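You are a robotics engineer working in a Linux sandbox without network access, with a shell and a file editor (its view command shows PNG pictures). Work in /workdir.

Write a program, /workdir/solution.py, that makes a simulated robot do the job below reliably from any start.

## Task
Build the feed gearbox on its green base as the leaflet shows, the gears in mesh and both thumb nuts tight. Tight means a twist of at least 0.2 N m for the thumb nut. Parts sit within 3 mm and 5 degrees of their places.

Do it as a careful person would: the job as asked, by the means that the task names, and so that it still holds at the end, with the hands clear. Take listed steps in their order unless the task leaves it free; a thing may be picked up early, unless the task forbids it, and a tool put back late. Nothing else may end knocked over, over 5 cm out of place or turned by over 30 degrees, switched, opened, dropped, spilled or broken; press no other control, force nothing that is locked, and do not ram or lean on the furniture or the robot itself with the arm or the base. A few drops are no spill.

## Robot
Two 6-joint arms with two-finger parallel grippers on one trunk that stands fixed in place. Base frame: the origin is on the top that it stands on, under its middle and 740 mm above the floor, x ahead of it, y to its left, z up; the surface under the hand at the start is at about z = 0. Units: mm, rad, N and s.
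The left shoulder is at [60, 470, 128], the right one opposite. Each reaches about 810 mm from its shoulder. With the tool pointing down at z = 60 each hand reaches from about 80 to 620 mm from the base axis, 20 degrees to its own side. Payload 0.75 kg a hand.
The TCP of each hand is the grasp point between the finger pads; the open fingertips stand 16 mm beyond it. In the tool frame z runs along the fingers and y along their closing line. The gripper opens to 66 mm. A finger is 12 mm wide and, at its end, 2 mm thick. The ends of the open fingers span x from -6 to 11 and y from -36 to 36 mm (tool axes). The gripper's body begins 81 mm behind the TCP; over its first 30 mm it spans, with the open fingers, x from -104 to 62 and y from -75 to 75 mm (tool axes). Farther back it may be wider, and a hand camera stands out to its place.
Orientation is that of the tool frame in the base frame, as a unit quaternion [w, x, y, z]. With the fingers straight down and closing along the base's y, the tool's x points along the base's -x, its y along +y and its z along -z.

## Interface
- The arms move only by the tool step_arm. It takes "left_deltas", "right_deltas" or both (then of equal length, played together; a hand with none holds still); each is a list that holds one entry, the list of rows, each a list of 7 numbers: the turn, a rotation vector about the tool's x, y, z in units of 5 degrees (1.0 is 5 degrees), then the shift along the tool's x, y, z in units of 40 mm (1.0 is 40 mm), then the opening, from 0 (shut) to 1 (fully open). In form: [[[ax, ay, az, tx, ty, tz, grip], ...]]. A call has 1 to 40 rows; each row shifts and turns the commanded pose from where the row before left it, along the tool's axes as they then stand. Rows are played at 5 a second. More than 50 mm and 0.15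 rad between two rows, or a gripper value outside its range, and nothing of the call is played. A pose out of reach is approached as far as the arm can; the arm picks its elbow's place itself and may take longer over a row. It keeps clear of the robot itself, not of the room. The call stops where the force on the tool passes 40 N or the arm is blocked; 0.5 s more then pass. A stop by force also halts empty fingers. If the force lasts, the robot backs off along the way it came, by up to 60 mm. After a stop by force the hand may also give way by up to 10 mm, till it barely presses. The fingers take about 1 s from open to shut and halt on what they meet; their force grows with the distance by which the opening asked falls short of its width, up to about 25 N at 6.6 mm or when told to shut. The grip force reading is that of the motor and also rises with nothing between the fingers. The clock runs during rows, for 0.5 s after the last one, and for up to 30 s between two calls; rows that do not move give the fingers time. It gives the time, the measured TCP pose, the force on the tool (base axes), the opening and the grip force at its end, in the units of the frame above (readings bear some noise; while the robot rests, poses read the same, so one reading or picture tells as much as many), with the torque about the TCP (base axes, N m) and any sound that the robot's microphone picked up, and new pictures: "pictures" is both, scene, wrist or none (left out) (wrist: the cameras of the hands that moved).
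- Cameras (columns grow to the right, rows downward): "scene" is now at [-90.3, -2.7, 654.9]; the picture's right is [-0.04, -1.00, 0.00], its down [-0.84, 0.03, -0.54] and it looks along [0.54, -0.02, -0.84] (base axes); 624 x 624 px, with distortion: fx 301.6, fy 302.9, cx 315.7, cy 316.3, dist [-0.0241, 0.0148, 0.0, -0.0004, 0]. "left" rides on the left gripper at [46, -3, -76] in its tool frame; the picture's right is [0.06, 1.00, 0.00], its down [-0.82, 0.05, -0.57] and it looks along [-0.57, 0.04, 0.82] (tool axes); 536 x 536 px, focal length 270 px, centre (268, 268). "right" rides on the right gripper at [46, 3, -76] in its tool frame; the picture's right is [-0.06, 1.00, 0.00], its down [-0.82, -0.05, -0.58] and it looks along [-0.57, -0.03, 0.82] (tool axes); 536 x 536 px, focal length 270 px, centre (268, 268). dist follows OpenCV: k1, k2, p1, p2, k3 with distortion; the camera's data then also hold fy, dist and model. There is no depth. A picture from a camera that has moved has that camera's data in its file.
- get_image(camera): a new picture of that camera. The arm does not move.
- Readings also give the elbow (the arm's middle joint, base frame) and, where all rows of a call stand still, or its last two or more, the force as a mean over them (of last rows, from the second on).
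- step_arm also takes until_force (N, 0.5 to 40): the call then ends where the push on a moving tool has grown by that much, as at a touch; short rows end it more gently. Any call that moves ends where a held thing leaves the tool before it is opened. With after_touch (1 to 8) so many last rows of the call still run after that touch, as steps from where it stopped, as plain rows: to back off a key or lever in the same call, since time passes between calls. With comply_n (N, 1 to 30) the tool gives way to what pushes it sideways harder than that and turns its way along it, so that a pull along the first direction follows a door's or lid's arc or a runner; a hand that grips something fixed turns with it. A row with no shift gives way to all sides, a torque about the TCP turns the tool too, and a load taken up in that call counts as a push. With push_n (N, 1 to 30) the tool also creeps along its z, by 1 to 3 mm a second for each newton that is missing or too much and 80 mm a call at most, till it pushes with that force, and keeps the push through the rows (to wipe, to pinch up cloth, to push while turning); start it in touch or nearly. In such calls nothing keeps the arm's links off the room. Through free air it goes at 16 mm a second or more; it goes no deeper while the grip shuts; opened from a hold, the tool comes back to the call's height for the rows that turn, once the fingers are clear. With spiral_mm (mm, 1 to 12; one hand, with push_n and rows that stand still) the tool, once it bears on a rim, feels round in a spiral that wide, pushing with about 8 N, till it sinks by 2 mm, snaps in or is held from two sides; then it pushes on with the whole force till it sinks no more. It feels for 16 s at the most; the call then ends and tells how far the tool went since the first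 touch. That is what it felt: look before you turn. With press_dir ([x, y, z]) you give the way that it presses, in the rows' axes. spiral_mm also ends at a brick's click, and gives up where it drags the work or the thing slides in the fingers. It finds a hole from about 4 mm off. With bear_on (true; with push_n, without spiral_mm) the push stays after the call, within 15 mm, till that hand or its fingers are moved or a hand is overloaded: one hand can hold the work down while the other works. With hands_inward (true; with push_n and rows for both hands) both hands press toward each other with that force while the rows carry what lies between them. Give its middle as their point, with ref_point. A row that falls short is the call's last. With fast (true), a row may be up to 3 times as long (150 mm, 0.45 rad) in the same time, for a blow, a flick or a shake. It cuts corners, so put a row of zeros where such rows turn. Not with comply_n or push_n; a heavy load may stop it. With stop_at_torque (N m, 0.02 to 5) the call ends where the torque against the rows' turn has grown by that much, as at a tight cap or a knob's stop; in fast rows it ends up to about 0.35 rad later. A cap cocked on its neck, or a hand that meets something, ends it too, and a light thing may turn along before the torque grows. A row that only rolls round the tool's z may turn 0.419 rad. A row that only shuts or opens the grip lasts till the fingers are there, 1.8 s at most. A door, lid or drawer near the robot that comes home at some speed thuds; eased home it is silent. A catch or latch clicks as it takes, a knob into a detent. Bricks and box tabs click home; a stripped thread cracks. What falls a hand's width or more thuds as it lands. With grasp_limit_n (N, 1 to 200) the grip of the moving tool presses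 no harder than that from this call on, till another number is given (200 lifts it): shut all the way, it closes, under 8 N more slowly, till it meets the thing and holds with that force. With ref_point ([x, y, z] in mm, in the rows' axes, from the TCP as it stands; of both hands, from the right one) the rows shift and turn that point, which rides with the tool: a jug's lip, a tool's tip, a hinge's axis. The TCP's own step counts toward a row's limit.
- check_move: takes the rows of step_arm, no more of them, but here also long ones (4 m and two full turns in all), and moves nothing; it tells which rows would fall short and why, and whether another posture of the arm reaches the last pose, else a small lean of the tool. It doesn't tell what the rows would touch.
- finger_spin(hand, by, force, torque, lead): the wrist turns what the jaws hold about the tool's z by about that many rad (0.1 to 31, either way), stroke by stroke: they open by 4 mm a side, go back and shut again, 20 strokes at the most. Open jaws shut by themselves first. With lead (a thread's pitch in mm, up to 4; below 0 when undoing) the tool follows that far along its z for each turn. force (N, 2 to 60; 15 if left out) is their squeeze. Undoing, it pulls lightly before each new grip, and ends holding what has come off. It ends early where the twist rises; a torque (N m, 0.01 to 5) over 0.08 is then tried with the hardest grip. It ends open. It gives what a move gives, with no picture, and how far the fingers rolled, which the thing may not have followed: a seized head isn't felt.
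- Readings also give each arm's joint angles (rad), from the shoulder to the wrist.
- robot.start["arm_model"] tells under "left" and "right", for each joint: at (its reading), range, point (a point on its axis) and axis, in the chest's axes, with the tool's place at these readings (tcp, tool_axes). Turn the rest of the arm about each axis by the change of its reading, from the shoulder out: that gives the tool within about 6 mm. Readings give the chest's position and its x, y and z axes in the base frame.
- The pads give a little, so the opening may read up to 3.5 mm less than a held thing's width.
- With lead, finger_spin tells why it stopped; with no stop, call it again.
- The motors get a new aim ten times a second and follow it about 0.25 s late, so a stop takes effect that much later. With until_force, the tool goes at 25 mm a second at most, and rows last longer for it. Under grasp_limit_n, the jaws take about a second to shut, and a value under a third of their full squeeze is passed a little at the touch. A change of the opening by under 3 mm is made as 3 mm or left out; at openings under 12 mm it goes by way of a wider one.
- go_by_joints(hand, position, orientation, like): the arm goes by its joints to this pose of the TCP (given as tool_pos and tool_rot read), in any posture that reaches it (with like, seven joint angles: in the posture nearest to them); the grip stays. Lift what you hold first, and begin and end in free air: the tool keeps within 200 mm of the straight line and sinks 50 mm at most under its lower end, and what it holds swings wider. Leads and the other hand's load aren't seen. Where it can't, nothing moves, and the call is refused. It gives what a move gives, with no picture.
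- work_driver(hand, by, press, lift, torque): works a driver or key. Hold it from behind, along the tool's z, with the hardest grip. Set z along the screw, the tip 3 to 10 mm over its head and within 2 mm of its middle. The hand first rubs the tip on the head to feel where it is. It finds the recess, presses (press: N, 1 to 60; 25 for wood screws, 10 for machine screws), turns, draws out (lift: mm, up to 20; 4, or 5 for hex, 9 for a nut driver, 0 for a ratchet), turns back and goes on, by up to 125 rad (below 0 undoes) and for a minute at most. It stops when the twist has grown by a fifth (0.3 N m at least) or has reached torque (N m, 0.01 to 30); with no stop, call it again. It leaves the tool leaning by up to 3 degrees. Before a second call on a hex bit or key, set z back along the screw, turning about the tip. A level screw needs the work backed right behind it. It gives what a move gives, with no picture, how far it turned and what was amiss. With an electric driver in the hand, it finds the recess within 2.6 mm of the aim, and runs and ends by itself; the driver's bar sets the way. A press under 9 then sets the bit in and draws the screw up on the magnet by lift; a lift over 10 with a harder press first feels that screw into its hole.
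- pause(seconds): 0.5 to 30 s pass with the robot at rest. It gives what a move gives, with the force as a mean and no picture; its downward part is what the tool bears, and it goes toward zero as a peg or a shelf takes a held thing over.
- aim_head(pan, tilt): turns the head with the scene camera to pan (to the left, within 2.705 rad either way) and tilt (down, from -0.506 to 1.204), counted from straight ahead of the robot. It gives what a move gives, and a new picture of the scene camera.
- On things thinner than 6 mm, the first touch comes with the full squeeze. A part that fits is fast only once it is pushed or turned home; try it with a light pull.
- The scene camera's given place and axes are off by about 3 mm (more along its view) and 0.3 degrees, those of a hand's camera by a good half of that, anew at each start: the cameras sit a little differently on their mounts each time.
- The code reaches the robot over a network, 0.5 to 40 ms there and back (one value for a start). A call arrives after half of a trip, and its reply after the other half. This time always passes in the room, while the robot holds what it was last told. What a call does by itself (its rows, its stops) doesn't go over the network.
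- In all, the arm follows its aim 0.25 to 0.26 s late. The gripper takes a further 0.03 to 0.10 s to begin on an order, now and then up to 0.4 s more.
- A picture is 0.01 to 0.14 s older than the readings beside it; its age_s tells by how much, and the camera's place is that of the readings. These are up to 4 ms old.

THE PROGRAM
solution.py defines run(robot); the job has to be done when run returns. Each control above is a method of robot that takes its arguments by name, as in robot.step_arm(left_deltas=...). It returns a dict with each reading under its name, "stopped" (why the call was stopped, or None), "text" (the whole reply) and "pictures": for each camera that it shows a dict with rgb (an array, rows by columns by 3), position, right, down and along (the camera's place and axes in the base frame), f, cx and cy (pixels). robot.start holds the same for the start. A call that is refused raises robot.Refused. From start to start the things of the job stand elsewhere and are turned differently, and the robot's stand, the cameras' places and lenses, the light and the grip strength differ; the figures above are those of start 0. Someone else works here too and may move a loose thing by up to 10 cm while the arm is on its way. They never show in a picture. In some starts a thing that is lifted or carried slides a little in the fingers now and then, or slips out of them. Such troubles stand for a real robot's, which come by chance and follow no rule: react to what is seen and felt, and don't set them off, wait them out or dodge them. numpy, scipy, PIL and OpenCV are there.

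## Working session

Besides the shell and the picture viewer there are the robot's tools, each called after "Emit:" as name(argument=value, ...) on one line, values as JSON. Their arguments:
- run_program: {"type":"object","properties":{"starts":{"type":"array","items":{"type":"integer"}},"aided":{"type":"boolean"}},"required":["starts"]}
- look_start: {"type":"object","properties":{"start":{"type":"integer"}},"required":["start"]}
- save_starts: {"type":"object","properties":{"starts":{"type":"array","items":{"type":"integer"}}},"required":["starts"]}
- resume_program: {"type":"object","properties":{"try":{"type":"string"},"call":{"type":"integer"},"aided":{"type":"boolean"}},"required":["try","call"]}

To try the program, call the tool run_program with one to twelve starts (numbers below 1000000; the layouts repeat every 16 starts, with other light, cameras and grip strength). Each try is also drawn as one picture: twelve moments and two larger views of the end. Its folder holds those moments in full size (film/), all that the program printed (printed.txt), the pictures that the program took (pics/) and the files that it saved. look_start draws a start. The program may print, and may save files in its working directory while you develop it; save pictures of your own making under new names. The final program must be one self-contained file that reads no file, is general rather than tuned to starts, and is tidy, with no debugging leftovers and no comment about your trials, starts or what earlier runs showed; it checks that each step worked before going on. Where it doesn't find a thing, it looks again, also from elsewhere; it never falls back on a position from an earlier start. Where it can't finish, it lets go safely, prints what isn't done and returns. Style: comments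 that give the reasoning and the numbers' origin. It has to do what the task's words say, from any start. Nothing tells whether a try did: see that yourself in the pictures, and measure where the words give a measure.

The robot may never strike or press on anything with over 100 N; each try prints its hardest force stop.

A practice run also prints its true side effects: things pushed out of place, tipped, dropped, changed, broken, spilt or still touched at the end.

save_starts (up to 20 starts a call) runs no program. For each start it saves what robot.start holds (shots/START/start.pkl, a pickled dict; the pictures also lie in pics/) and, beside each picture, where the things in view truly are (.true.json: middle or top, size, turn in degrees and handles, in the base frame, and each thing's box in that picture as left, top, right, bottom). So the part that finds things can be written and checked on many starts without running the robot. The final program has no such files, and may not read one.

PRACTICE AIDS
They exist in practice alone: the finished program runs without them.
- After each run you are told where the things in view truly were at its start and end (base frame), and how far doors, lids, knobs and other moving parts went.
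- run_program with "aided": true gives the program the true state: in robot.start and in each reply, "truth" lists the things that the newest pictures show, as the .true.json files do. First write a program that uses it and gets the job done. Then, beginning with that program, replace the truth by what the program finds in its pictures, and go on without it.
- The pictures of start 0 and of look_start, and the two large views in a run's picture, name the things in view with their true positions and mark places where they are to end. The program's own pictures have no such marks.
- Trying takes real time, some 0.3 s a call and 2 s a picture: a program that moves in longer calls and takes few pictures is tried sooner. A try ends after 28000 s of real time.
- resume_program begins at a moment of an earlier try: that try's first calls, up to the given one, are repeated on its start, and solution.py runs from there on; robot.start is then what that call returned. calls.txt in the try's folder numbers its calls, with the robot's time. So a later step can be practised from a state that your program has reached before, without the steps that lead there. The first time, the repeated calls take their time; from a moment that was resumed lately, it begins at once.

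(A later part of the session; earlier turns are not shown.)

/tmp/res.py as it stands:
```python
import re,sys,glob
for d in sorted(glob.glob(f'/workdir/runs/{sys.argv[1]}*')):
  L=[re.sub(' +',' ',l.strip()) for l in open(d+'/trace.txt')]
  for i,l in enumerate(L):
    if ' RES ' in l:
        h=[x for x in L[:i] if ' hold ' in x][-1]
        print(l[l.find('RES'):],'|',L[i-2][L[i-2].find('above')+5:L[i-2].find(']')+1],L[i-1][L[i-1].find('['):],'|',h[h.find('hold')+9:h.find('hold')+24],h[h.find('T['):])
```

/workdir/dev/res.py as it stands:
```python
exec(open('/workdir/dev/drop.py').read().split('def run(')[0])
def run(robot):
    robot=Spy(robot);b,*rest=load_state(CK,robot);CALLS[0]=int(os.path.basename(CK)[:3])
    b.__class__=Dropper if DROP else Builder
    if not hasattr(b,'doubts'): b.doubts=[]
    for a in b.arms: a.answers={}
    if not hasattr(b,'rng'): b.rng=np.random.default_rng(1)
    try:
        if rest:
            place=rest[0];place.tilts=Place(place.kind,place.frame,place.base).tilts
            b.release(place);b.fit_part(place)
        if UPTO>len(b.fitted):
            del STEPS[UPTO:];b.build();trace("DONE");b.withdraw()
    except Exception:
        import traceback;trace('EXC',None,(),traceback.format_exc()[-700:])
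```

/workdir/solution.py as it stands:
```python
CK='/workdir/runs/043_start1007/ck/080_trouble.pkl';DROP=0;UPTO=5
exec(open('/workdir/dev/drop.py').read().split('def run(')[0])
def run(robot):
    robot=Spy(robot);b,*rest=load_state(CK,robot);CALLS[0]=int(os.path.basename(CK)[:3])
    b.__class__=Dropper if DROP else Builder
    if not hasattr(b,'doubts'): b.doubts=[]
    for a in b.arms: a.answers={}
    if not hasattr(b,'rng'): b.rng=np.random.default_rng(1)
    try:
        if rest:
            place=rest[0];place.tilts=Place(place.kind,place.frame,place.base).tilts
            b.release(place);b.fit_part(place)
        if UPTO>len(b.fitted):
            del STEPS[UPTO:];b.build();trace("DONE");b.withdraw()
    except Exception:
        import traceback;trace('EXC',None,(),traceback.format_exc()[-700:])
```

```bash
cd /workdir; cat src/p4_arm.py; cat src/p7_bench.py
```

```text
# ======================================================================================
# The hand, in the tool frame. A finger's points give y from the face of its pad outward;
# they were measured in the hand camera's pictures, the body is that of the data sheet.
# ======================================================================================

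FULL_GAP = 66.0
TIP = np.array([2.5, 0.0, 16.0])    # the middle between the fingertips
FINGER_EDGES = np.array([[(5.5, -0.06, 16), (-1, -0.06, 16)], [(-2.71, 0.26, 12.6), (-21.73, 5.58, -39.4)],
                         [(9.09, 2.54, 12.6), (16.19, 20.14, -24.4)]])
FINGER_OUTLINE = np.array([(7.5, 2, 16), (7.5, 0, 16), (-2, 0, 16), (-22, 5.6, -40), (-30, 7.5, -62),
                           (-30, 90, -62), (30, 60, -50), (16.2, 20.1, -24.4)])
# The robot keeps its hand off its own foot. By check_move, that leaves these points of the hand
# about so far from the foot's axis, give or take 15 mm.
GUARDED, GUARD_RADIUS = np.array([(0, 48, -75), (0, -48, -75), (17, 0, -126), (-37, 0, -227)]), 152


def both_fingers(points, gap):
    return [(points + [0, gap / 2, 0]) * [1, side, 1] for side in (1, -1)]


def finger_shape(gap):
    shape = Shape()
    for start, end in np.vstack(both_fingers(FINGER_EDGES, gap)):
        shape.line(start, end, 1.5)
    return shape


def hand_points(gap):
    """Points on the fingers, the body with its camera and the wrist, and the room each needs:
    little at the fingertips, which are set with care, and more where the points lie wide apart."""
    finger = [(x, y, 16 - h) for h in (0, 5, 11, 18, 27, 38, 52, 66, 82)
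              for x in np.linspace(-3 - 0.36 * h, 8 + 0.3 * h, 3 + h // 30) for y in (0.09 * h, 2 + 0.48 * h)]
    body = [(x, y, z) for x in np.linspace(-104, 62, 9) for y in np.linspace(-75, 75, 7) for z in (-81, -111)
            if z == -81 or abs(y) == 75 or x in (-104, 62)]
    camera = [(x, y, -68) for x in (40, 66) for y in (-20, 0, 20)]
    wrist = [(55 * np.cos(a), 55 * np.sin(a), z) for a in np.arange(8) * np.pi / 4 for z in (-150, -190, -235)]
    points = np.vstack(both_fingers(np.array(finger), gap) + [body, camera, wrist])
    return points, np.interp(points[:, 2], [-68, -50, 16], [8, 3, 1])


# ======================================================================================
# An arm: where it truly is for what it reads, and how to bring it to a true pose.
# ======================================================================================

JOINTS = [0, 1, 3, 4, 5, 6]         # the readings list a seventh joint that never moves


class Arm:
    # Errors that are calibrated, with their expected sizes: the joints' zeros (rad), their
    # bending under gravity (rad per N m), the foot's place and the camera's mount (mm, rad).
    ZEROS, BENDS, FOOT, MOUNT = np.s_[:6], np.s_[6:12], np.s_[12:15], np.s_[15:]
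    SIZES = np.r_[[2.5 * DEG] * 6, [0.003] * 6, 5, 5, 1.5, [2.0] * 3, [0.2 * DEG] * 3]

    def __init__(self, robot, side):
        self.robot, self.side = robot, side
        model, chest = robot.start["arm_model"][side], np.array(robot.start["chest position"])
        self.zero = np.array(model["at"])[JOINTS]
        self.limits = np.array(model["range"])[JOINTS].T
        self.origins = np.array(model["point"])[JOINTS] + chest
        self.axes = unit(np.array(model["axis"])[JOINTS])
        self.rest = pose(model["tcp"] + chest, square_axes(np.transpose(model["tool_axes"])))
        self.shoulder = self.origins[1]
        # What a radian of turn about the tool's z does to the joints: the arms are mirror images.
        self.roll = np.r_[np.zeros(5), np.sign(self.axes[5] @ self.rest[:3, 2])]
        self.mount = pose([46, -3 if side == "left" else 3, -76],
                          (inverse(self.rest) @ View(robot.start["pictures"][side]).camera)[:3, :3])
        self.usual, self.sizes = np.zeros(len(self.SIZES)), self.SIZES.copy()
        self.errors = self.usual.copy()
        self.sightings = []
        self.answers = {}   # what the robot has said about poses near its foot
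        self.opening = FULL_GAP
        self.slack = self.lead = self.aim = np.zeros(6)
        # The thing in the fingers, and its pose in the tool frame: as last seen, and as it was taken.
        self.part = self.hold = self.first_hold = None
        self.lost = None    # a part that has slipped out and is not looked for yet, and where it did
        self.note(robot.start)
        self.guess_command()

    # ---------------------------------------------------------------- kinematics

    def chain(self, angles):
        """Tool poses, and the joints' origins and axes, for one set of angles or many."""
        turns = np.asarray(angles) - self.zero
        frame = np.broadcast_to(np.eye(4), turns.shape[:-1] + (4, 4))
        origins, axes = [], []
        for k, (origin, axis) in enumerate(zip(self.origins, self.axes)):
            origins.append(frame[..., :3, :3] @ origin + frame[..., :3, 3])
            axes.append(frame[..., :3, :3] @ axis)
            twist = np.zeros((4, 4))
            twist[:3, :3], twist[:3, 3] = np.cross(np.eye(3), axis), np.cross(origin, axis)
            angle = turns[..., k, None, None]
            frame = frame @ (np.eye(4) + np.sin(angle) * twist + (1 - np.cos(angle)) * (twist @ twist))
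        return frame @ self.rest, np.stack(origins, -2), np.stack(axes, -2)

    def jacobian(self, angles):
        tool, origins, axes = self.chain(angles)
        return tool, np.concatenate([np.cross(axes, tool[..., None, :3, 3] - origins), axes], -1).swapaxes(-1, -2)

    def solve(self, targets, guess=None):
        """Joint angles for tool poses, elbow up, and whether they get there."""
        if guess is None:
            # Waist toward the target, a middle reach, and the roll that gives the target's yaw.
            waist = self.bearing(targets[..., :3, 3]) - self.bearing(self.rest[:3, 3])
            yaw = np.arctan2(-targets[..., 0, 1], targets[..., 1, 1])
            guess = np.tile([0, 0.4, 1.2, 0, 1.4, 0], waist.shape + (1,))
            guess[..., 0] = self.zero[0] + waist * self.axes[0, 2]
            guess[..., 5] = wrap(self.zero[5] + (yaw - waist) * self.axes[5, 2])
        angles = np.array(np.broadcast_to(guess, targets.shape[:-2] + (6,)))
        scale = np.array([1, 1, 1, 200, 200, 200])
        for _ in range(20):
            tool, slopes = self.jacobian(angles)
            spin = np.cross(tool[..., :3, :3], targets[..., :3, :3], axis=-2).sum(-1) / 2
            miss = np.concatenate([targets[..., :3, 3] - tool[..., :3, 3], spin], -1) * scale
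            if np.abs(miss).max() < 0.005:
                break
            slopes = (slopes * scale[:, None]).swapaxes(-1, -2)
            step = np.linalg.solve(slopes @ slopes.swapaxes(-1, -2) + 25 * np.eye(6), slopes @ miss[..., None])[..., 0]
            angles += step / np.maximum(np.abs(step).max(-1, keepdims=True) / 0.4, 1)
        return angles, np.abs(miss).max(-1) < 0.5

    def bearing(self, points):
        return np.arctan2(points[..., 1] - self.shoulder[1], points[..., 0] - self.shoulder[0])

    def off_foot(self, angles):
        """How much nearer to the foot the robot would let the hand come. It goes by the readings."""
        tools = self.chain(angles)[0]
        points = GUARDED @ tools[..., :3, :3].swapaxes(-1, -2) + tools[..., None, :3, 3]
        return np.linalg.norm(points[..., :2] - self.shoulder[:2], axis=-1).min(-1) - GUARD_RADIUS

    def loads(self, angles):
        """Gravity's torque on each joint (N m), from rough masses at elbow, wrist and hand."""
        tool, origins, axes = self.chain(angles)
        hand = tool[..., :3, 3] - 100 * tool[..., :3, 2]
        torque = np.zeros(np.shape(angles))
        for place, newtons, joints in [(origins[..., 2, :], 8, 2), (origins[..., 4, :], 7, 4), (hand, 8, 6)]:
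            torque[..., :joints] -= newtons / 1000 * np.cross(axes, place[..., None, :] - origins)[..., :joints, 2]
        return torque

    # ---------------------------------------------------------------- calibration

    def true_tool(self, angles, errors=None):
        errors = self.errors if errors is None else errors
        tool = self.chain(angles + errors[self.ZEROS] + errors[self.BENDS] * self.loads(angles))[0]
        tool[..., :3, 3] += errors[self.FOOT]
        return tool

    def true_mount(self, errors=None):
        return changed(self.mount, (self.errors if errors is None else errors)[self.MOUNT])

    def angles_for(self, targets, guess=None):
        """What the joints have to read for the tool to be truly at these poses."""
        targets = np.array(targets)
        targets[..., :3, 3] -= self.errors[self.FOOT]
        angles, reached = self.solve(targets, guess)
        return angles - self.errors[self.ZEROS] - self.errors[self.BENDS] * self.loads(angles), reached

    @property
    def tool(self):
        return self.true_tool(self.angles)

    def learn(self, view, sighting, frame, doubt):
        """Refits the errors, with a new sighting of a thing whose pose is known within `doubt`."""
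        lever = np.eye(6)
        lever[:3, 3:] = np.cross(np.eye(3), view.camera[:3, 3] - sighting.pose[:3, 3])
        # Play in the gears leaves about 0.4 mm and 0.1 degrees that no calibration explains.
        covariance = np.linalg.inv(sighting.weight + 1e-3 * np.eye(6)) + doubt + lever @ spread(0.4, 0.1) @ lever.T
        self.sightings.append((self.angles, inverse(view.camera) @ sighting.pose, frame,
                               np.linalg.inv(np.linalg.cholesky(covariance))))
        self.refit()

    def refit(self):
        angles, seen, known, whiten = (np.array(column) for column in zip(*self.sightings))

        def misfit(scaled):
            errors = self.usual + scaled * self.sizes
            found = self.true_tool(angles, errors) @ self.true_mount(errors) @ seen
            miss = np.c_[found[:, :3, 3] - known[:, :3, 3],
                         turn_vector(found[:, :3, :3] @ known[:, :3, :3].swapaxes(1, 2))]
            return np.r_[scaled, (whiten @ miss[..., None]).ravel()]

        start = (self.errors - self.usual) / self.sizes
        self.errors = self.usual + self.sizes * least_squares(misfit, start, loss="soft_l1", f_scale=3).x

    def set_mount(self, change):
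        self.usual[self.MOUNT], self.sizes[self.MOUNT] = change, np.r_[[0.4] * 3, [0.15 * DEG] * 3]
        self.refit()

    def check_mount(self, view):
        """Where this picture of the open fingers puts the camera in the tool frame. A finger has
        several edges close together, so the fit is begun all over the mount's tolerance."""
        fingers, shape = View(view.picture, self.mount), finger_shape(self.gap)
        found = clearest(fingers.fit(shape, pose(shift), spread(2.5, 0.17), (), np.eye(4), self.mount[:3, 3], (6, 4, 3, 2, 1.5))
                         for shift in itertools.product((-4, 0, 4), (-3, 0, 3), (-6, -2, 2, 6)))
        return change_between(self.mount, inverse(found.pose) @ self.mount), found.score

    # ---------------------------------------------------------------- moving

    def note(self, reply):
        self.reply = reply
        w, x, y, z = reply[self.side + "_tool_rot"]
        read = pose(reply[self.side + "_tool_pos"], Rotation.from_quat([x, y, z, w]).as_matrix())
        # The pose is read more finely than the joints, so the angles are worked back from it.
        self.angles = self.solve(read, np.array(reply[self.side + "_joint angles"])[JOINTS])[0]
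        self.gap = reply[self.side + "_finger_gap"]
        return reply

    def guess_command(self):
        """After a stop the commanded pose is not told: it lies above the reading by
        the sag of the soft joints, which is 2 mrad for each N m of gravity."""
        self.command = self.chain(self.angles - 0.002 * self.loads(self.angles) + self.slack)[0]

    def deltas(self, commands, opening):
        """Commanded poses as the rows of a call."""
        steps = [inverse(before) @ after for before, after in zip([self.command, *commands], commands)]
        return {self.side + "_deltas": [[np.r_[turn_vector(step[:3, :3]) / (5 * DEG), step[:3, 3] / 40, opening / FULL_GAP].tolist()
                                         for step in steps]]}

    def may_descend(self, tool, height, opening):
        """Whether the robot would let the hand come down from this height onto a true pose, with
        4 mm to spare. Near the foot, only the robot itself can tell."""
        outward = unit((tool[:3, 3] - self.shoulder) * [1, 1, 0])
        angles = self.angles_for([shifted(tool, up * UP + out * outward)
                                  for up, out in [(height + 60, 60), (height, -4), (height / 2, -4), (0, -4)]])[0]
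        if self.off_foot(angles).min() > 20:
            return True
        key = tool.round(1).tobytes()
        if key not in self.answers:
            way = self.chain(np.vstack([np.linspace(self.angles, angles[0], 8)[1:], angles[1:]]))[0]
            self.answers[key] = "fall short" not in self.robot.check_move(**self.deltas(way, opening))["text"]
            trace("asked", None, (), self.answers[key], self.off_foot(angles).min(), np.arccos(-tool[2, 2]) / DEG, tool[:3, 3])
        return self.answers[key]

    def play(self, commands, **options):
        """Sends commanded poses as rows, 40 to a call, until they are done or stopped."""
        for first in range(0, len(commands), 40):
            last = first + 40 >= len(commands)
            call = options if last else {k: v for k, v in options.items() if k != "pictures"}
            reply = self.note(self.robot.step_arm(**self.deltas(commands[first:first + 40], self.opening), **call))
            self.command = commands[first:first + 40][-1]
            fell_short = "out of reach" in reply["text"]
            trace_short(self, commands[first:first + 40], reply, fell_short)
            if reply["stopped"] or fell_short:
                self.guess_command()
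            if self.part and self.gap < GRIPS[self.part.kind][0] - 6:
                self.lost, self.part = (self.part, self.tool[:3, 3]), None
                raise Trouble("it slipped out of the fingers")
            if fell_short:
                raise Trouble(f"the {self.side} arm fell short of its goal")
            if reply["stopped"]:
                if "stop_at_torque" in options:
                    break
                raise Trouble(f"the {self.side} arm was {reply['stopped']}")
        return reply

    def grip(self, opening, **options):
        self.opening = min(opening, FULL_GAP)
        return self.play([self.command], **options)

    def dead_band(self, angles):
        """How far each joint's command has to lead it to overcome its friction (rad)."""
        reach = np.hypot(*(self.chain(angles)[0][:2, 3] - self.shoulder[:2]))
        return np.array([4.5, 1.5 + 0.019 * reach, 7.5, 2, 2, 4]) / 1000

    def settle(self):
        """Takes the present readings as the aim, and what the command leads them by as the sag."""
< truncated lines 268-295 >
...a row."""
        start = self.angles if start is None else start
        first = self.true_tool(start)
        change = change_between(first, target)
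        count = int(max(np.linalg.norm(change[:3]), 300 * np.linalg.norm(change[3:])) / step) + 1
        return self.angles_for([changed(first, change * (k + 1) / count) for k in range(count)], start)[0]

    def lift(self, height, **options):
        """Straight up, or where the arm would have to stretch for that, drawing in as it rises."""
        inward = unit((self.shoulder - self.tool[:3, 3]) * [1, 1, 0])
        for share in (0, 0.3, 0.7):
            target = shifted(self.tool, height * (UP + share * inward))
            if self.angles_for(target, self.angles)[1]:
                return self.follow(self.line(target, 8), **options)

    def miss(self, target, point=TIP):
        """The change that would bring the tool to a true pose, at this point of the tool."""
        return change_between(self.tool, target, carry(self.tool, point))

    def come_down(self, target, heights, point=TIP, within=1.0, **options):
        """Lowers the tool onto a true pose by way of these heights. The joints keep turning the
        same way, so that each step takes out what friction left over from the one before."""
        for height in heights:
            self.follow(self.line(shifted(target, height * UP), 8), **options)
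        for _ in range(4):
            miss = self.miss(target, point)
            if np.hypot(*miss[:2]) < within and abs(miss[2]) < 1.5 * within:
                break
            # Each move lands with a fresh scatter of its own, so a full correction would overshoot.
            self.follow(self.line(changed(self.tool, 0.75 * miss, carry(self.tool, point)), 8), **options)
            # A hand that stays well above its aim rests on something, and would only press harder.
            if miss[2] < -4 and self.miss(target, point)[2] < 0.85 * miss[2]:
                break

    def arc(self, start, end):
        """Readings for a sweep by the joints, with the height changing evenly."""
        first, last = self.true_tool(start), self.true_tool(end)
        count = int(max(np.linalg.norm(last[:3, 3] - first[:3, 3]) / 36, np.abs(end - start).max() / 0.125)) + 1
        share = np.arange(1, count + 1) / count
        angles = start + share[:, None] * (end - start)
        tools = self.true_tool(angles)
        tools[:, 2, 3] = first[2, 3] + share * (last[2, 3] - first[2, 3])
        level, reached = self.angles_for(tools, angles)
        return np.where(reached[:, None], level, angles)

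    def look(self):
        """The hand camera's picture, taken with the last move if there is one."""
        picture = (self.reply.get("pictures") or {}).get(self.side)
        if picture is None or self.reply is self.robot.start:
            picture = self.robot.get_image(camera=self.side)["pictures"][self.side]
        view = View(picture, self.true_mount())
        blind = np.zeros(view.blind.shape, np.uint8)
        cv2.fillPoly(blind, [view.project(outline).astype(np.int32)
                             for outline in both_fingers(FINGER_OUTLINE, self.gap)], 1)
        view.blind = cv2.dilate(blind, np.ones((7, 7), np.uint8)) > 0
        view.camera = self.tool @ view.camera
        return view


# ======================================================================================
# The bench: both arms, and all that is known about the things on the table.
# ======================================================================================

class Bench:
    def __init__(self, robot):
        self.robot = robot
        self.arms = [Arm(robot, "left"), Arm(robot, "right")]
        self.robot_parts = [Thing("pole", pose())] + [Thing("foot", pose(arm.shoulder * [1, 1, 0])) for arm in self.arms]
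        self.large = {}         # base, leaflet, rack, board, the plate and its rest
        self.loose = []         # small parts that are not built in
        self.fitted = []        # parts on the base
        self.slots = list(SLOTS)    # places in the rack that no hand camera has looked at yet
        self.identified = []    # loose parts that a hand camera has seen
        self.dismissed = []     # spots at which it saw none
        self.suspects = []      # where a part that has fallen may be
        self.fallen = {}        # the kinds of which one has fallen, and where
        self.failed_grips = []
        self.chart = None
        self.place = None       # where the part that is being worked on belongs
        self.doubts = []        # what has been done but could not be confirmed

    @property
    def base(self):
        return self.large["base"]

    def things(self, *without):
        everything = self.robot_parts + list(self.large.values()) + self.loose + self.fitted
        return [thing for thing in everything if thing not in without]

    def near(self, point, *without):
        """The things about a point that may hide edges, as (shape, pose)."""
        return [(thing.shape, thing.pose) for thing in self.things(*without, *self.robot_parts)
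                if np.linalg.norm(thing.pose[:3, 3] - point) < max(140, 60 + thing.size)]

    def nearest_arm(self, point):
        return min(self.arms, key=lambda arm: np.linalg.norm(arm.shoulder - point))

    def travel(self, arm, target, **options):
        """Takes a hand to a true pose. The arms share the middle of the table, so only one is out at a time."""
        self.park(next(other for other in self.arms if other is not arm))
        self.sweep(arm, target, **options)

    def sweep(self, arm, target, **options):
        goal, reached = arm.angles_for(target)
        if not reached:
            raise Trouble(f"the {arm.side} hand can't reach its goal")
        arm.follow(route(arm, self.things(), goal), **options)

    def park(self, arm):
        """Folds the arm ahead of its own foot, clear of the other arm and the head camera's view."""
        berth, here = (pose(arm.shoulder * [1, 1, 0] + 230 * heading(bearing) + 215 * UP, hand_axes(bearing))
                       for bearing in (0.0, arm.bearing(arm.tool[:3, 3])))
        if np.linalg.norm(arm.tool[:3, 3] - berth[:3, 3]) > 60:
            # Before the first survey nothing is known, so the hand draws in before it swings.
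            for target in [berth] if self.large else [here, berth]:
                self.sweep(arm, target)

    # ---------------------------------------------------------------- the survey

    def survey(self, pan=0.0, tilt=1.0):
        """Looks over the whole table and renews what is known about everything not built in."""
        for arm in self.arms:
            self.park(arm)
        chart = Chart(View(self.robot.aim_head(pan=pan, tilt=tilt)["pictures"]["scene"]))
        for thing in self.robot_parts:
            chart.strike(thing)
        for arm in self.arms:
            if arm.lost:
                self.suspect(chart, *arm.lost)
            arm.lost = None
        self.chart = chart
        taken = [part.kind for part in self.fitted + [arm.part for arm in self.arms] if part]
        for kind in ("leaflet", "base", "plate"):
            if kind not in taken:
                self.renew(chart, kind)
            if kind in self.large:
                chart.strike(self.large[kind])
        if "plate" in self.large and "rest" not in self.large:
            self.large["rest"] = Thing("rest", self.large["plate"].pose @ pose([0, 0, -REST_TOP]))
        bare = chart.free.copy()
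        for kind in ("board", "rack"):
            self.renew(chart, kind)
            if kind in self.large:
                chart.strike(self.large[kind])
        chart.free = bare
        rack = self.large.get("rack")
        self.loose = self.identified + [Thing(kind, rack.pose @ pose(place)) for kind, place in self.slots if rack]
        for thing in self.loose + self.fitted:
            chart.strike(thing)
        spotted = [self.interpret(chart, kinds, cell) for kinds, cell in chart.find_small()]
        self.loose += [thing for thing in spotted if not self.was_dismissed(thing.middle)]

    def survey_afresh(self):
        self.dismissed = []
        self.survey()

    def was_dismissed(self, point):
        return any(np.linalg.norm(point - spot) < 12 for spot in self.dismissed)

    def suspect(self, chart, part, point):
        """Lists where a part may have come to rest that slipped out at this point: where it was
        taken from, wherever the table has changed since, and under the point."""
        changed_spots = [self.interpret(chart, (part.kind,), cell) for cell in chart.changes(self.chart)]
        self.suspects = [part] + [thing for thing in changed_spots if np.linalg.norm(thing.middle - part.middle) > 20
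                                  and np.linalg.norm((thing.middle - point)[:2]) < 250][:4]
        self.suspects.append(Thing(part.kind, pose([*point[:2], self.support(point)])))
        self.fallen[part.kind] = point * [1, 1, 0]
        trace("suspects", None, (), [t.pose[:3, 3].astype(int).tolist() for t in self.suspects])

    def renew(self, chart, kind):
        """Keeps a large thing's pose while its edges are still there, else searches for it."""
        known = self.large.get(kind)
        hiding = [(thing.shape, thing.pose) for thing in self.fitted]
        if known:
            check = chart.measure(kind, known.pose, hiding)
            if check.score > 0.6 * known.score:
                if np.linalg.norm((check.pose - known.pose)[:2, 3]) > 6:
                    self.move(known, check.pose)
                return
        rough = chart.find_large(kind)
        if rough is None:
            return
        sighting = chart.measure(kind, rough)
        either = spun(sighting.pose, [0, np.pi])
        # The base's yellow label and the rack's brass bushes tell which way round they stand.
        marks = {"base": LABEL, "rack": [place for name, place in SLOTS if name == "bush"]}.get(kind)
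        if known or marks is None:
            frame = min(either, key=lambda f: abs(wrap(yaw_of(f) - yaw_of(known.pose if known else rough))))
        else:
            frame = max(either, key=lambda f: chart.yellowest(carry(f, marks)))
        if not known:
            self.large[kind] = Thing(kind, frame)
            self.large[kind].score = sighting.score
        elif sighting.score > check.score + 0.1:
            self.move(known, frame)

    def move(self, thing, frame):
        """Notes a thing's new pose. The base is not fixed to the table; what is built on it goes along."""
        change = frame @ inverse(thing.pose)
        for moved in [thing] + self.fitted * (thing.kind == "base"):
            moved.pose = change @ moved.pose
            moved.pose[:3, :3] = square_axes(moved.pose[:3, :3])

    def interpret(self, chart, kinds, cell):
        """The thing that a spot of the chart stands for. No part's visible middle is over 15 mm high."""
        middle = min(SHAPES[kinds[0]].corners()[:, 2].max() * 0.6, 15)
        level = self.support(chart.raised(cell, middle + 5), 8)
        return Thing(kinds[0], pose(chart.raised(cell, level + middle) - middle * UP), kinds)

    def support(self, point, margin=0.0):
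        """The height of what a small part at this point would stand on."""
        for kind, top in [("base", BASE_TOP), ("rack", RACK_TOP), ("rest", REST_TOP), ("board", BOARD_TOP)]:
            if kind in self.large:
                thing = self.large[kind]
                if thing.shape.distance(carry(inverse(thing.pose), [[point[0], point[1], top / 2]]))[0] < margin:
                    return top
        return 0.0

    # ---------------------------------------------------------------- calibration

    def calibrate(self, arm, wanted=6):
        """The readings are off by degrees, mostly through the joints' zeros. Pictures of the
        base from postures as unlike as possible tell those errors; the fingers tell the mount's."""
        centre = carry(self.base.pose, [0, 0, BASE_TOP])
        mounts, taken = [], []
        for _ in range(2 * wanted):
            # The first pictures are taken from afar, where the errors can't make the hand touch.
            far = len(arm.sightings) < 2
            tools = np.array([aimed(arm, centre, arm.bearing(centre) + yaw * DEG, tilt * DEG, distance)
                              for yaw in range(-120, 121, 15) for tilt in (-15, 0, 15, 30)
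                              for distance in ([320, 360] if far else [230, 270])])
            angles, good = within_reach(arm, tools)
            good &= room_for_hand(self.things(), tools, FULL_GAP) > (30 if far else 20)
            # The fingers hide least of the base where it lies across the picture.
            merit = np.abs(tools[:, :3, 1] @ self.base.pose[:3, 0]) * (2 if far else 0.3)
            if taken:
                merit += np.linalg.norm((angles[:, None] - taken) * [1, 2, 2, 1, 1, 0.5], axis=2).min(1)
            choice = np.where(good, merit, -1).argmax()
            if not good[choice]:
                break
            with contextlib.suppress(Trouble):      # a picture from where the hand has got to does as well
                self.travel(arm, tools[choice], pictures="wrist")
            taken.append(angles[choice])
            view = arm.look()
            change, score = arm.check_mount(view)
            mounts += [(score, change)] if score > 0.5 else []
            starts = [self.base.pose, Chart(view).find_large("base")]
            sighting = clearest(view.fit(self.base.shape, upright(start[:3, 3] + lift * UP, self.base_yaw(start)),
                                         spread(40, 8), reaches=(12, 9, 6, 4, 3, 2, 1.5, 1.5))
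                                for start in starts if start is not None for lift in (-12, 0, 12))
            trace(f"calibrate {arm.side}", view, [(self.base.shape, sighting.pose)], sighting.score,
                  change_between(self.base.pose, sighting.pose) * [1, 1, 1, 57, 57, 57], change[:3], score)
            if sighting.score > 0.55:
                arm.learn(view, sighting, self.base.pose, spread(0.1, 0.02))
            if len(arm.sightings) == wanted:
                break
        if len(arm.sightings) < 3 or not mounts:
            raise Trouble(f"the {arm.side} hand's camera could not make out the base")
        clearest_three = sorted(mounts, key=lambda mount: -mount[0])[:3]
        arm.set_mount(np.median([change for _, change in clearest_three], 0))
        self.park(arm)

    def base_yaw(self, frame):
        return yaw_of(self.base.pose) + wrap(yaw_of(frame) - yaw_of(self.base.pose), np.pi)


def aimed(arm, point, yaw, tilt, distance):
    """A tool pose whose camera sees the point at this distance, in the strip of its picture
    that the fingers leave free, which lies 12 degrees from the tool's axis."""
    axes = hand_axes(yaw, tilt)
    return pose(point - axes @ (arm.mount[:3, 3] + distance * np.array([-np.sin(0.21), 0, np.cos(0.21)])), axes)
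```

```bash
cd /workdir; ls runs | tail -3; cut -c1-260 runs/044_start1007/trace.txt | sed -n 1,110p; cat dev/drop.py; cat dev/mkres.sh
```

```text
043_start1010
043_start1011
044_start1007
001 c84 suspects [[316, -149, -1], [318, -61, 0], [278, -63, 0], [330, 135, 0], [272, 17, 20], [180, 47, 22]]
002 c85 ways [(0, 0.04, 280), (80, np.float64(0.0), 167), (177, np.float64(0.05), 196), (131, np.float64(0.07), 318)]
003 c85 hunt double gear [ 316.17 -149.04   11.48] 0.07 318 [ 334.63 -163.16   19.77] 130.66 T[-92, 206, -4] tilt 166
004 c85 ways [(0, 0.11, 57), (86, np.float64(0.64), 65), (87, 0.0, 98), (172, np.float64(0.13), 68), (171, 0.0, 177), (131, np.float64(0.18), 143), (124, 0.0, 169)]
005 c85 hunt double gear [278.27 -63.7   13.  ] 0.64 65 [294.54 -45.03  30.32] 86.20 T[-52, 88, -14] tilt 166
006 c86 ways [(0, 0.03, 80), (89, np.float64(0.18), 102), (85, np.float64(0.37), 173), (179, np.float64(0.04), 96), (178, 0.0, 196), (126, np.float64(0.11), 139), (121, np.float64(0.12), 310)]
007 c86 hunt double gear [318.09 -61.71  13.  ] 0.37 173 [301.86 -48.41  51.17] 85.46 T[-59, 91, -35] tilt 166
008 c88 ways [(0, 0.02, 85), (86, np.float64(0.4), 132), (178, np.float64(0.07), 64), (128, np.float64(0.12), 185)]
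009 c88 hunt double gear [330.03 135.37  13.  ] 0.40 132 [308.47 116.41  31.96] 86.21 T[-65, -73, -16] tilt 166
010 c89 ways [(0, 0.1, 280), (87, np.float64(0.0), 157), (87, np.float64(0.39), 168), (179, np.float64(0.0), 58), (175, np.float64(0.15), 196), (142, np.float64(0.0), 269), (138, 0.0, 331)]
011 c89 hunt double gear [272.54  17.36  33.  ] 0.39 168 [267.36  13.21  50.81] 87.48 T[-24, 30, -35] tilt 166
012 c90 ways [(0, 0.03, 234), (89, np.float64(0.04), 168), (178, np.float64(0.06), 166), (128, np.float64(0.07), 301)]
013 c90 hunt double gear [180.93  47.4   35.  ] 0.07 301 [183.96  32.34  44.87] 128.24 T[59, 11, -29] tilt 166
014 c90 survey [('double gear', [246, 39]), ('output gear', [266, -261])]
015 c91 ways [(7, 0.33, 249), (92, np.float64(0.3), 142), (90, np.float64(0.25), 121), (90, 0.0, 122), (166, np.float64(0.94), 196), (166, 0.0, 196), (168, 0.0, 196), (139, np.float64(0.23), 263), (132, 0.0, 302), (132, 0.0, 302)]
016 c91 examine double gear double gear 0.94 196 output gear 0.94 196 [242.29  38.42  29.18] 166.33 T[4, 5, -1] tilt 166
017 c93 ways [(0, 0.24, 186), (91, np.float64(0.25), 102), (91, 0.0, 121), (90, 0.0, 121), (167, np.float64(0.88), 196), (172, 0.0, 196), (172, 0.0, 196), (130, np.float64(0.16), 275), (130, 0.0, 325), (136, 0.0, 326)]
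018 c93 examine double gear double gear 0.88 196 [242.44  38.89  29.03] 166.69 T[4, 4, 0] tilt 166
019 c96 closed 55.50 [ 0.47 -0.06  0.43]
020 c97 hold double gear 0.75 0.75  [-0.52 -0.01  0.4   0.18 -0.2   0.13] 55.50 T[4, 4, 0] tilt 166
021 c98 hold double gear 0.84 0.84  [-0.42 -0.05  0.3   0.17 -0.19  0.15] 55.50 T[2, 7, 0] tilt 166
022 c101 laid -166.49 -180.00 13.51 [-45.  50.] [-40.  40.] [450. 350.   0.] 0.52 [0.35 0.54 0.2 ] T[2, 7, 0] tilt 179
023 c103 caged 0.49 179.13 T[-2, 3, 2] tilt 179
024 c108 closed 54.80 [-1.05  0.01  0.07]
025 c109 hold double gear 0.39 0.56 SLID [-1.21  0.    4.38 -0.   14.66  0.66] 54.80 T[-4, 2, 4] tilt 180
026 c112 laid -121.37 -90.00 -31.37 [-45.  50.] [-40.  40.] [450. 350.   0.] 0.52 [ 0.77 -0.45  2.06] T[4, 8, 6] tilt 105
027 c114 caged 0.25 89.25 T[0, 11, 7] tilt 105
028 c118 survey [('double gear', [460, 356]), ('double gear', [415, 320]), ('output gear', [266, -261])]
029 c119 ways [(0, 0.07, 252), (90, np.float64(0.11), 105), (179, np.float64(0.09), 196), (130, np.float64(0.07), 268)]
030 c119 examine double gear double gear 0.11 105 [451.98 325.34  27.94] 90.08 T[4, 20, 6] tilt 105
031 c121 survey [('double gear', [425, 328]), ('output gear', [266, -261])]
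032 c122 ways [(1, 0.14, 280), (91, np.float64(0.25), 167), (179, np.float64(0.94), 196), (141, np.float64(0.37), 338)]
033 c122 examine double gear double gear 0.94 196 output gear 0.28 196 [419.43 323.75  25.91] 179.38 T[34, 34, 21] tilt 105
034 c123 ways [(0, 0.18, 280), (84, np.float64(0.16), 161), (179, np.float64(0.95), 196), (135, np.float64(0.25), 340)]
035 c123 examine double gear double gear 0.95 196 [419.54 323.9   25.95] 179.31 T[33, 34, 21] tilt 105
036 c127 closed 55.50 [ 0.59 -0.18  1.36]
037 c128 hold double gear 0.92 0.92  [ 0.2  -0.08 -0.02  0.07 -0.67 -0.23] 55.50 T[3, 7, 0] tilt 179
038 c129 hold double gear 0.91 0.91  [ 0.22 -0.08 -0.02  0.17 -0.69 -0.2 ] 55.50 T[2, 7, 0] tilt 180
039 c133 laid 179.00 180.00 -1.00 [-40.  55.] [-30.  50.] [450. 350.   0.] 3.67 [-0.7   0.02 -0.09] T[2, 7, 0] tilt 179
040 c135 caged 0.96 179.80 T[2, 6, 1] tilt 179
041 c138 closed 55.50 [ 1.14 -0.53 -0.98]
042 c139 hold double gear 0.95 0.95  [-0.04 -0.1  -0.04 -0.06  0.01 -0.05] 55.50 T[3, 6, 1] tilt 180
043 c142 laid 147.10 90.00 55.00 [-40.  55.] [-30.  50.] [450. 350.   0.] 3.67 [-0.5  -0.78 -1.2 ] T[3, 8, 0] tilt 92
044 c144 caged 0.45 87.62 T[-5, 16, 4] tilt 90
045 c147 closed 54.80 [0.64 0.66 0.36]
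046 c148 hold double gear 0.24 0.37 SLID [-5.39 -0.12  8.33  0.    0.7  -0.41] 54.80 T[1, 5, 13] tilt 90
047 c151 laid -125.20 -90.00 -35.20 [-40.  55.] [-30.  50.] [450. 350.   0.] 3.67 [-0.16  0.72  3.36] T[2, 6, 10] tilt 87
048 c153 caged 0.33 177.86 T[-45, -17, -7] tilt 180
049 c157 survey [('double gear', [438, 342]), ('double gear', [262, -258])]
050 c158 ways [(0, 0.03, 264), (90, np.float64(0.15), 166), (178, np.float64(0.05), 196), (131, np.float64(0.04), 199)]
051 c158 examine double gear double gear 0.15 166 [434.65 367.03  28.62] 90.38 T[-32, 68, -16] tilt 180
052 c160 survey [('double gear', [407, 433]), ('output gear', [266, -261])]
053 c161 ways [(1, 0.21, 247), (91, np.float64(0.19), 155), (180, np.float64(0.94), 196), (155, np.float64(0.5), 325)]
054 c161 examine double gear double gear 0.94 196 output gear 0.59 196 [400.82 427.46  24.91] 179.87 T[1, 8, 1] tilt 180
055 c162 ways [(1, 0.15, 280), (85, np.float64(0.15), 161), (180, np.float64(0.92), 196), (137, np.float64(0.0), 340)]
056 c162 examine double gear double gear 0.92 196 [400.63 427.75  25.65] 179.62 T[1, 7, 0] tilt 180
057 c166 closed 55.50 [-0.67 -0.17 -0.32]
058 c167 hold double gear 0.87 0.87  [-0.73 -0.07 -0.03  0.32 -0.31  0.  ] 55.50 T[2, 7, 0] tilt 179
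059 c168 hold double gear 0.89 0.89  [-0.82 -0.04  0.04  0.53 -0.04  0.18] 55.50 T[2, 2, 2] tilt 179
060 c171 laid 179.70 180.00 -0.30 [-45.  45.] [-40.  40.] [100. 225.   0.] 4.19 [0.38 0.75 1.81] T[1, 2, 0] tilt 180
061 c173 caged 0.96 179.46 T[0, 1, 1] tilt 180
062 c176 closed 55.50 [ 0.83  0.21 -0.84]
063 c177 hold double gear 0.95 0.95  [-0.03 -0.03  0.18  0.    0.34  0.02] 55.50 T[1, 1, 1] tilt 180
064 c180 laid 137.61 90.00 45.00 [-45.  45.] [-40.  40.] [100. 225.   0.] 4.19 [-0.55  1.06  0.98] T[3, 3, 0] tilt 92
065 c182 caged 0.41 96.05 T[-2, 0, 0] tilt 90
066 c186 closed 55.10 [ 0.25 -1.05  0.21]
067 c187 hold double gear 0.35 0.39 SLID [-3.26  0.27  2.98  0.37 -0.26 -0.12] 55.10 T[0, -1, 4] tilt 90
068 c190 laid 50.59 90.00 -39.41 [-45.  45.] [-40.  40.] [100. 225.   0.] 4.19 [-0.35  0.3   2.02] T[1, 0, 3] tilt 84
069 c192 caged 0.13 90.01 T[-19, -33, -15] tilt 180
070 c196 survey [('double gear', [106, 235]), ('double gear', [79, 183]), ('output gear', [268, -261])]
071 c197 ways [(0, 0.08, 251), (94, np.float64(0.19), 154), (175, np.float64(0.11), 176), (134, np.float64(0.13), 163)]
072 c197 examine double gear double gear 0.19 154 [103.93 197.71  27.93] 94.09 T[-15, -22, -14] tilt 180
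073 c199 survey [('double gear', [79, 185]), ('output gear', [266, -261])]
074 c200 ways [(1, 0.21, 280), (93, np.float64(0.18), 181), (180, np.float64(0.94), 196), (156, np.float64(0.46), 352)]
075 c200 examine double gear double gear 0.94 196 output gear 0.70 196 [ 79.41 183.82  23.92] 179.59 T[2, 2, 2] tilt 180
076 c201 ways [(0, 0.17, 280), (94, np.float64(0.19), 180), (179, np.float64(0.93), 196), (135, np.float64(0.23), 338)]
077 c201 examine double gear double gear 0.93 196 [ 79.37 184.33  24.46] 179.27 T[1, 2, 2] tilt 180
078 c204 closed 55.50 [-0.23 -0.16  0.06]
079 c205 hold double gear 0.90 0.90  [ 0.13 -0.04  0.01 -0.   -0.55 -0.01] 55.50 T[2, 2, 1] tilt 180
080 c206 hold double gear 0.86 0.86  [-0.07 -0.1   0.23  0.18 -0.44 -0.1 ] 55.50 T[2, 2, 2] tilt 179
081 c209 laid 179.32 180.00 -0.68 [-35.  60.] [-25.  50.] [100. 225.   0.] 0.52 [-0.14 -0.96  1.02] T[1, 2, 1] tilt 179
082 c211 caged 0.96 178.85 T[2, 2, 2] tilt 180
083 c214 closed 55.50 [-0.2   0.58  0.77]
084 c215 hold double gear 0.95 0.95  [ 0.07 -0.04  0.21 -0.24  0.16 -0.09] 55.50 T[3, 2, 2] tilt 179
085 c218 laid 151.29 90.00 60.00 [-35.  60.] [-25.  50.] [100. 225.   0.] 0.52 [-0.36 -0.27  0.39] T[0, 1, 0] tilt 92
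086 c220 caged 0.61 88.75 T[3, 2, 1] tilt 90
087 c223 closed 55.50 [0.21 0.26 0.28]
088 c224 hold double gear 0.60 0.60  [-0.06  0.58 -0.28 -1.08  0.15 -1.42] 55.50 T[4, 1, 0] tilt 90
089 c227 laid 53.75 0.00 50.00 [-35.  60.] [-25.  50.] [100. 225.   0.] 0.52 [-0.28 -0.14 -0.39] T[1, 0, 2] tilt 5
090 c232 survey [('double gear', [100, 225]), ('double gear', [262, -258])]
091 c233 ways [(0, 0.81, 280), (88, np.float64(0.27), 168), (178, np.float64(0.27), 196), (138, np.float64(0.0), 337)]
092 c233 examine double gear double gear 0.81 280 [ 98.95 222.59  -1.63] 0.12 T[2, 2, 2] tilt 0
093 c234 ways [(0, 0.81, 280), (89, np.float64(0.22), 161), (177, np.float64(0.25), 179), (136, np.float64(0.24), 296)]
094 c234 examine double gear double gear 0.81 280 [ 99.39 223.21  -1.67] 0.33 T[2, 2, 2] tilt 0
095 c237 closed 31.10 [-0.26 -0.04  0.4 ]
096 c238 hold double gear 0.72 0.72  [ 0.56  0.07 -0.22  0.38 -0.21  0.  ] 31.10 T[2, 2, 1] tilt 1
097 c239 hold double gear 0.72 0.72  [ 0.47 -0.03  0.11 -0.04 -0.68  0.11] 31.10 T[4, 3, 1] tilt 1
098 c239 register 0.81 159 [ 0.18  0.29 -1.69 -0.48 -0.21  0.1 ]
099 c240 hold double gear 0.72 0.72  [ 0.45 -0.    0.14 -0.04 -0.42  0.13] 31.10 T[3, 3, 1] tilt 1
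100 c240 register 0.78 171 [ 0.24  1.14  1.69  0.16  0.01 -0.04]
101 c246 above [ 1.62 -0.74 54.86] 0.13 [ 2.1 -7.4 -3.2]
102 c247 sink 44 r1.6 [-0.38 -1.08 41.6 ] 0.19 [ 2.4 -3.1 -0.6]
103 c248 sink 27 r0.0 [ 0.41 -0.79 26.92] 0.38 [-0.4  0.   0.1]
104 c249 sink 12 r0.0 [ 0.36 -0.53 13.63] 0.33 [-0.6 -0.8  0.4]
105 c250 sink -4 r0.0 [ 0.68 -0.29 -0.89] 0.14 [-0.2 -0.2  6.7]
106 c252 register 0.78 195 [-0.04 -0.26 -0.28  0.08 -0.01  0.02]
107 c252 released 0.85 207 [ 0.94 -0.21 -0.5 ] T[4, 4, 0] tilt 0
108 c254 survey [('pinion', [357, 67])]
109 c255 ways [(0, 0.43, 117), (73, np.float64(0.27), 143), (90, np.float64(0.24), 174), (179, np.float64(0.47), 159)]
110 c255 examine pinion pinion 0.80 144 bush 0.47 159 [363.42  67.26   0.17] 0.71 T[4, 6, 0] tilt 0
for f in('lib','aid','tr'): exec(open(f'/workdir/dev/{f}.py').read())
CHANCE=0.85
class Dropper(Builder):
    def bring(self,arm,place,yaws):
        if place.base and not getattr(place,'tested',False):
            place.tested=True
            if self.rng.random()<CHANCE and place.kind not in SKIP:
                yaw=self.best_yaw(arm,place,yaws)
                tool=shifted(place.pose@upright([0,0,0],yaw)@inverse(arm.hold),place.rise*UP)
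                path=route(arm,self.things(),arm.angles_for(tool)[0])
                d=np.linalg.norm(arm.true_tool(path)[:,:3,3]-arm.tool[:3,3],axis=1)
                k=int((d<self.rng.uniform(10,90)).sum())
                if k: arm.follow(path[:k],rest=0)
                if TILT: 
                    T=arm.tool;arm.follow(arm.line(pose(T[:3,3]+10*UP,T[:3,:3]@turn([0,self.rng.choice([-1,1])*self.rng.uniform(10,30)*DEG,0]))))
                trace('DROP',None,(),place.kind,arm.tool[:3,3])
                part=arm.part;arm.part=None;arm.grip(open_gap(place.kind,3));arm.part=part;arm.grip(0)
        return super().bring(arm,place,yaws)
SKIP=('double gear','output gear','plate','shaft');TILT=True
def run(robot):
    robot=Spy(robot);b=Dropper(robot);b.rng=np.random.default_rng(int(abs(robot.start['left_tool_pos'][0])*10))
    try: b.prepare();b.build();trace("DONE");b.withdraw()
    except Exception:
        import traceback;trace('EXC',None,(),traceback.format_exc()[-700:])
#!/bin/bash
# mkres.sh RUN CKFILE DROP UPTO
(echo "CK='/workdir/runs/$1/ck/$2.pkl';DROP=${3:-0};UPTO=${4:-13}"; cat /workdir/dev/res.py) > /workdir/solution.py
```

```bash
cd /workdir; cat /tmp/v2.py; cat dev/tr.py | head -80; cat dev/res.py; python3 /tmp/v2.py 044_start1007 23 44 46 65 67 86
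```

```text
for f in('lib','aid','tr'): exec(open(f'/workdir/dev/{f}.py').read())
ims=[]
for a in sys.argv[2:]:
    im=cv2.imread(f'/workdir/runs/{sys.argv[1]}/tr/{int(a):03d}.jpg');ims.append(cv2.resize(im[150:1000,110:960],(520,520),interpolation=cv2.INTER_AREA))
sheet(ims,3)
# development tracing (stripped from the final build)
_N=[0];LOG=[];_T0=time.time();SAVE=True
def trace(tag,view=None,items=(),*vals):
    _N[0]+=1
    txt=' '.join(f'{v:.2f}' if isinstance(v,(float,np.floating)) else str(v) for v in vals)
    open('trace.txt','a').write(f'{_N[0]:03d} c{CALLS[0]} {tag} {txt}\n')
    if view is not None and SAVE:
        os.makedirs('tr',exist_ok=True)
        cv2.imwrite(f'tr/{_N[0]:03d}.jpg',label(draw(view,items,sc=2),f'{_N[0]} {tag}'),[1,88])
        pickle.dump(dict(tag=tag,picture=view.picture,camera=view.camera,blind=np.packbits(view.blind),items=[(next((k for k,s in SHAPES.items() if s is it[0]),None),it[1]) for it in items],truth=TRUTH[0]),open(f'tr/{_N[0]:03d}.pkl','wb'))
CALLS=[0];TRUTH=[None]
class Spy:
    def __init__(s,robot): s._r=robot;s.start=robot.start;s.Refused=robot.Refused
    def __getattr__(s,n):
        f=getattr(s._r,n)
        def g(**k):
            r=f(**k);CALLS[0]+=1
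            if r.get('truth'): TRUTH[0]=r['truth']
            return r
        return g
def loadtr(f):
    d=pickle.load(open(f,'rb'));v=View(d['picture'],d['camera']);v.blind=np.unpackbits(d['blind'])[:v.blind.size].reshape(v.blind.shape)>0;return v,d
def trace_move(arm,start,path,lead):
    pickle.dump(dict(side=arm.side,call=CALLS[0],start=start,path=np.array(path),lead=lead,slack=arm.slack,end=arm.angles,cmd=arm.solve(arm.command,arm.angles)[0],clock=arm.reply['clock'],force=arm.reply[arm.side+'_wrist_force'],part=arm.part.kind if arm.part else None),open('moves.pkl','ab'))
sys.path.insert(0,'/workdir/dev');import ckpt
def trace_state(tag,*o):
    ckpt.G=globals();os.makedirs('ck',exist_ok=True);ckpt.save(o,f'ck/{CALLS[0]:03d}_{tag}.pkl')
def load_state(f,robot):
    ckpt.G=globals();return ckpt.load(f,robot)
def truly(kind,F):
    if not TRUTH[0]: return ''
    c=carry(F,[0,0,SHAPES[kind].corners()[:,2].max()/2]);L=[t for t in truth_list({'truth':TRUTH[0]}) if KINDS[t['name']]==kind]
    if not L: return 'T none'
    t=min(L,key=lambda t:np.linalg.norm(t['centre']-c));return f"T{(t['centre']-c).round().astype(int).tolist()} tilt {t['tilt']}"
def trace_pose(tag,b,arm,place):
    F=inverse(place.pose)@arm.tool@arm.hold
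    trace(tag,None,(),F[:3,3],lean_of(F)/DEG,np.array(arm.reply[arm.side+'_wrist_force']))
def trace_short(arm,commands,reply,short):
    if short or (reply['stopped'] and 'torque grew' not in reply['stopped']):
        q=arm.solve(np.array(commands),arm.angles)[0]
        trace('SHORT',None,(),arm.side,arm.off_foot(q).round(),q[-1].round(2),arm.angles.round(2),commands[-1][:3,3].round(),reply['text'].split('\n')[0][:260])
        pickle.dump((arm.side,commands,q,reply['text']),open('short.pkl','ab'))
exec(open('/workdir/dev/drop.py').read().split('def run(')[0])
def run(robot):
    robot=Spy(robot);b,*rest=load_state(CK,robot);CALLS[0]=int(os.path.basename(CK)[:3])
    b.__class__=Dropper if DROP else Builder
    if not hasattr(b,'doubts'): b.doubts=[]
    for a in b.arms: a.answers={}
    if not hasattr(b,'rng'): b.rng=np.random.default_rng(1)
    try:
        if rest:
            place=rest[0];place.tilts=Place(place.kind,place.frame,place.base).tilts
            b.release(place);b.fit_part(place)
        if UPTO>len(b.fitted):
            del STEPS[UPTO:];b.build();trace("DONE");b.withdraw()
    except Exception:
        import traceback;trace('EXC',None,(),traceback.format_exc()[-700:])
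```

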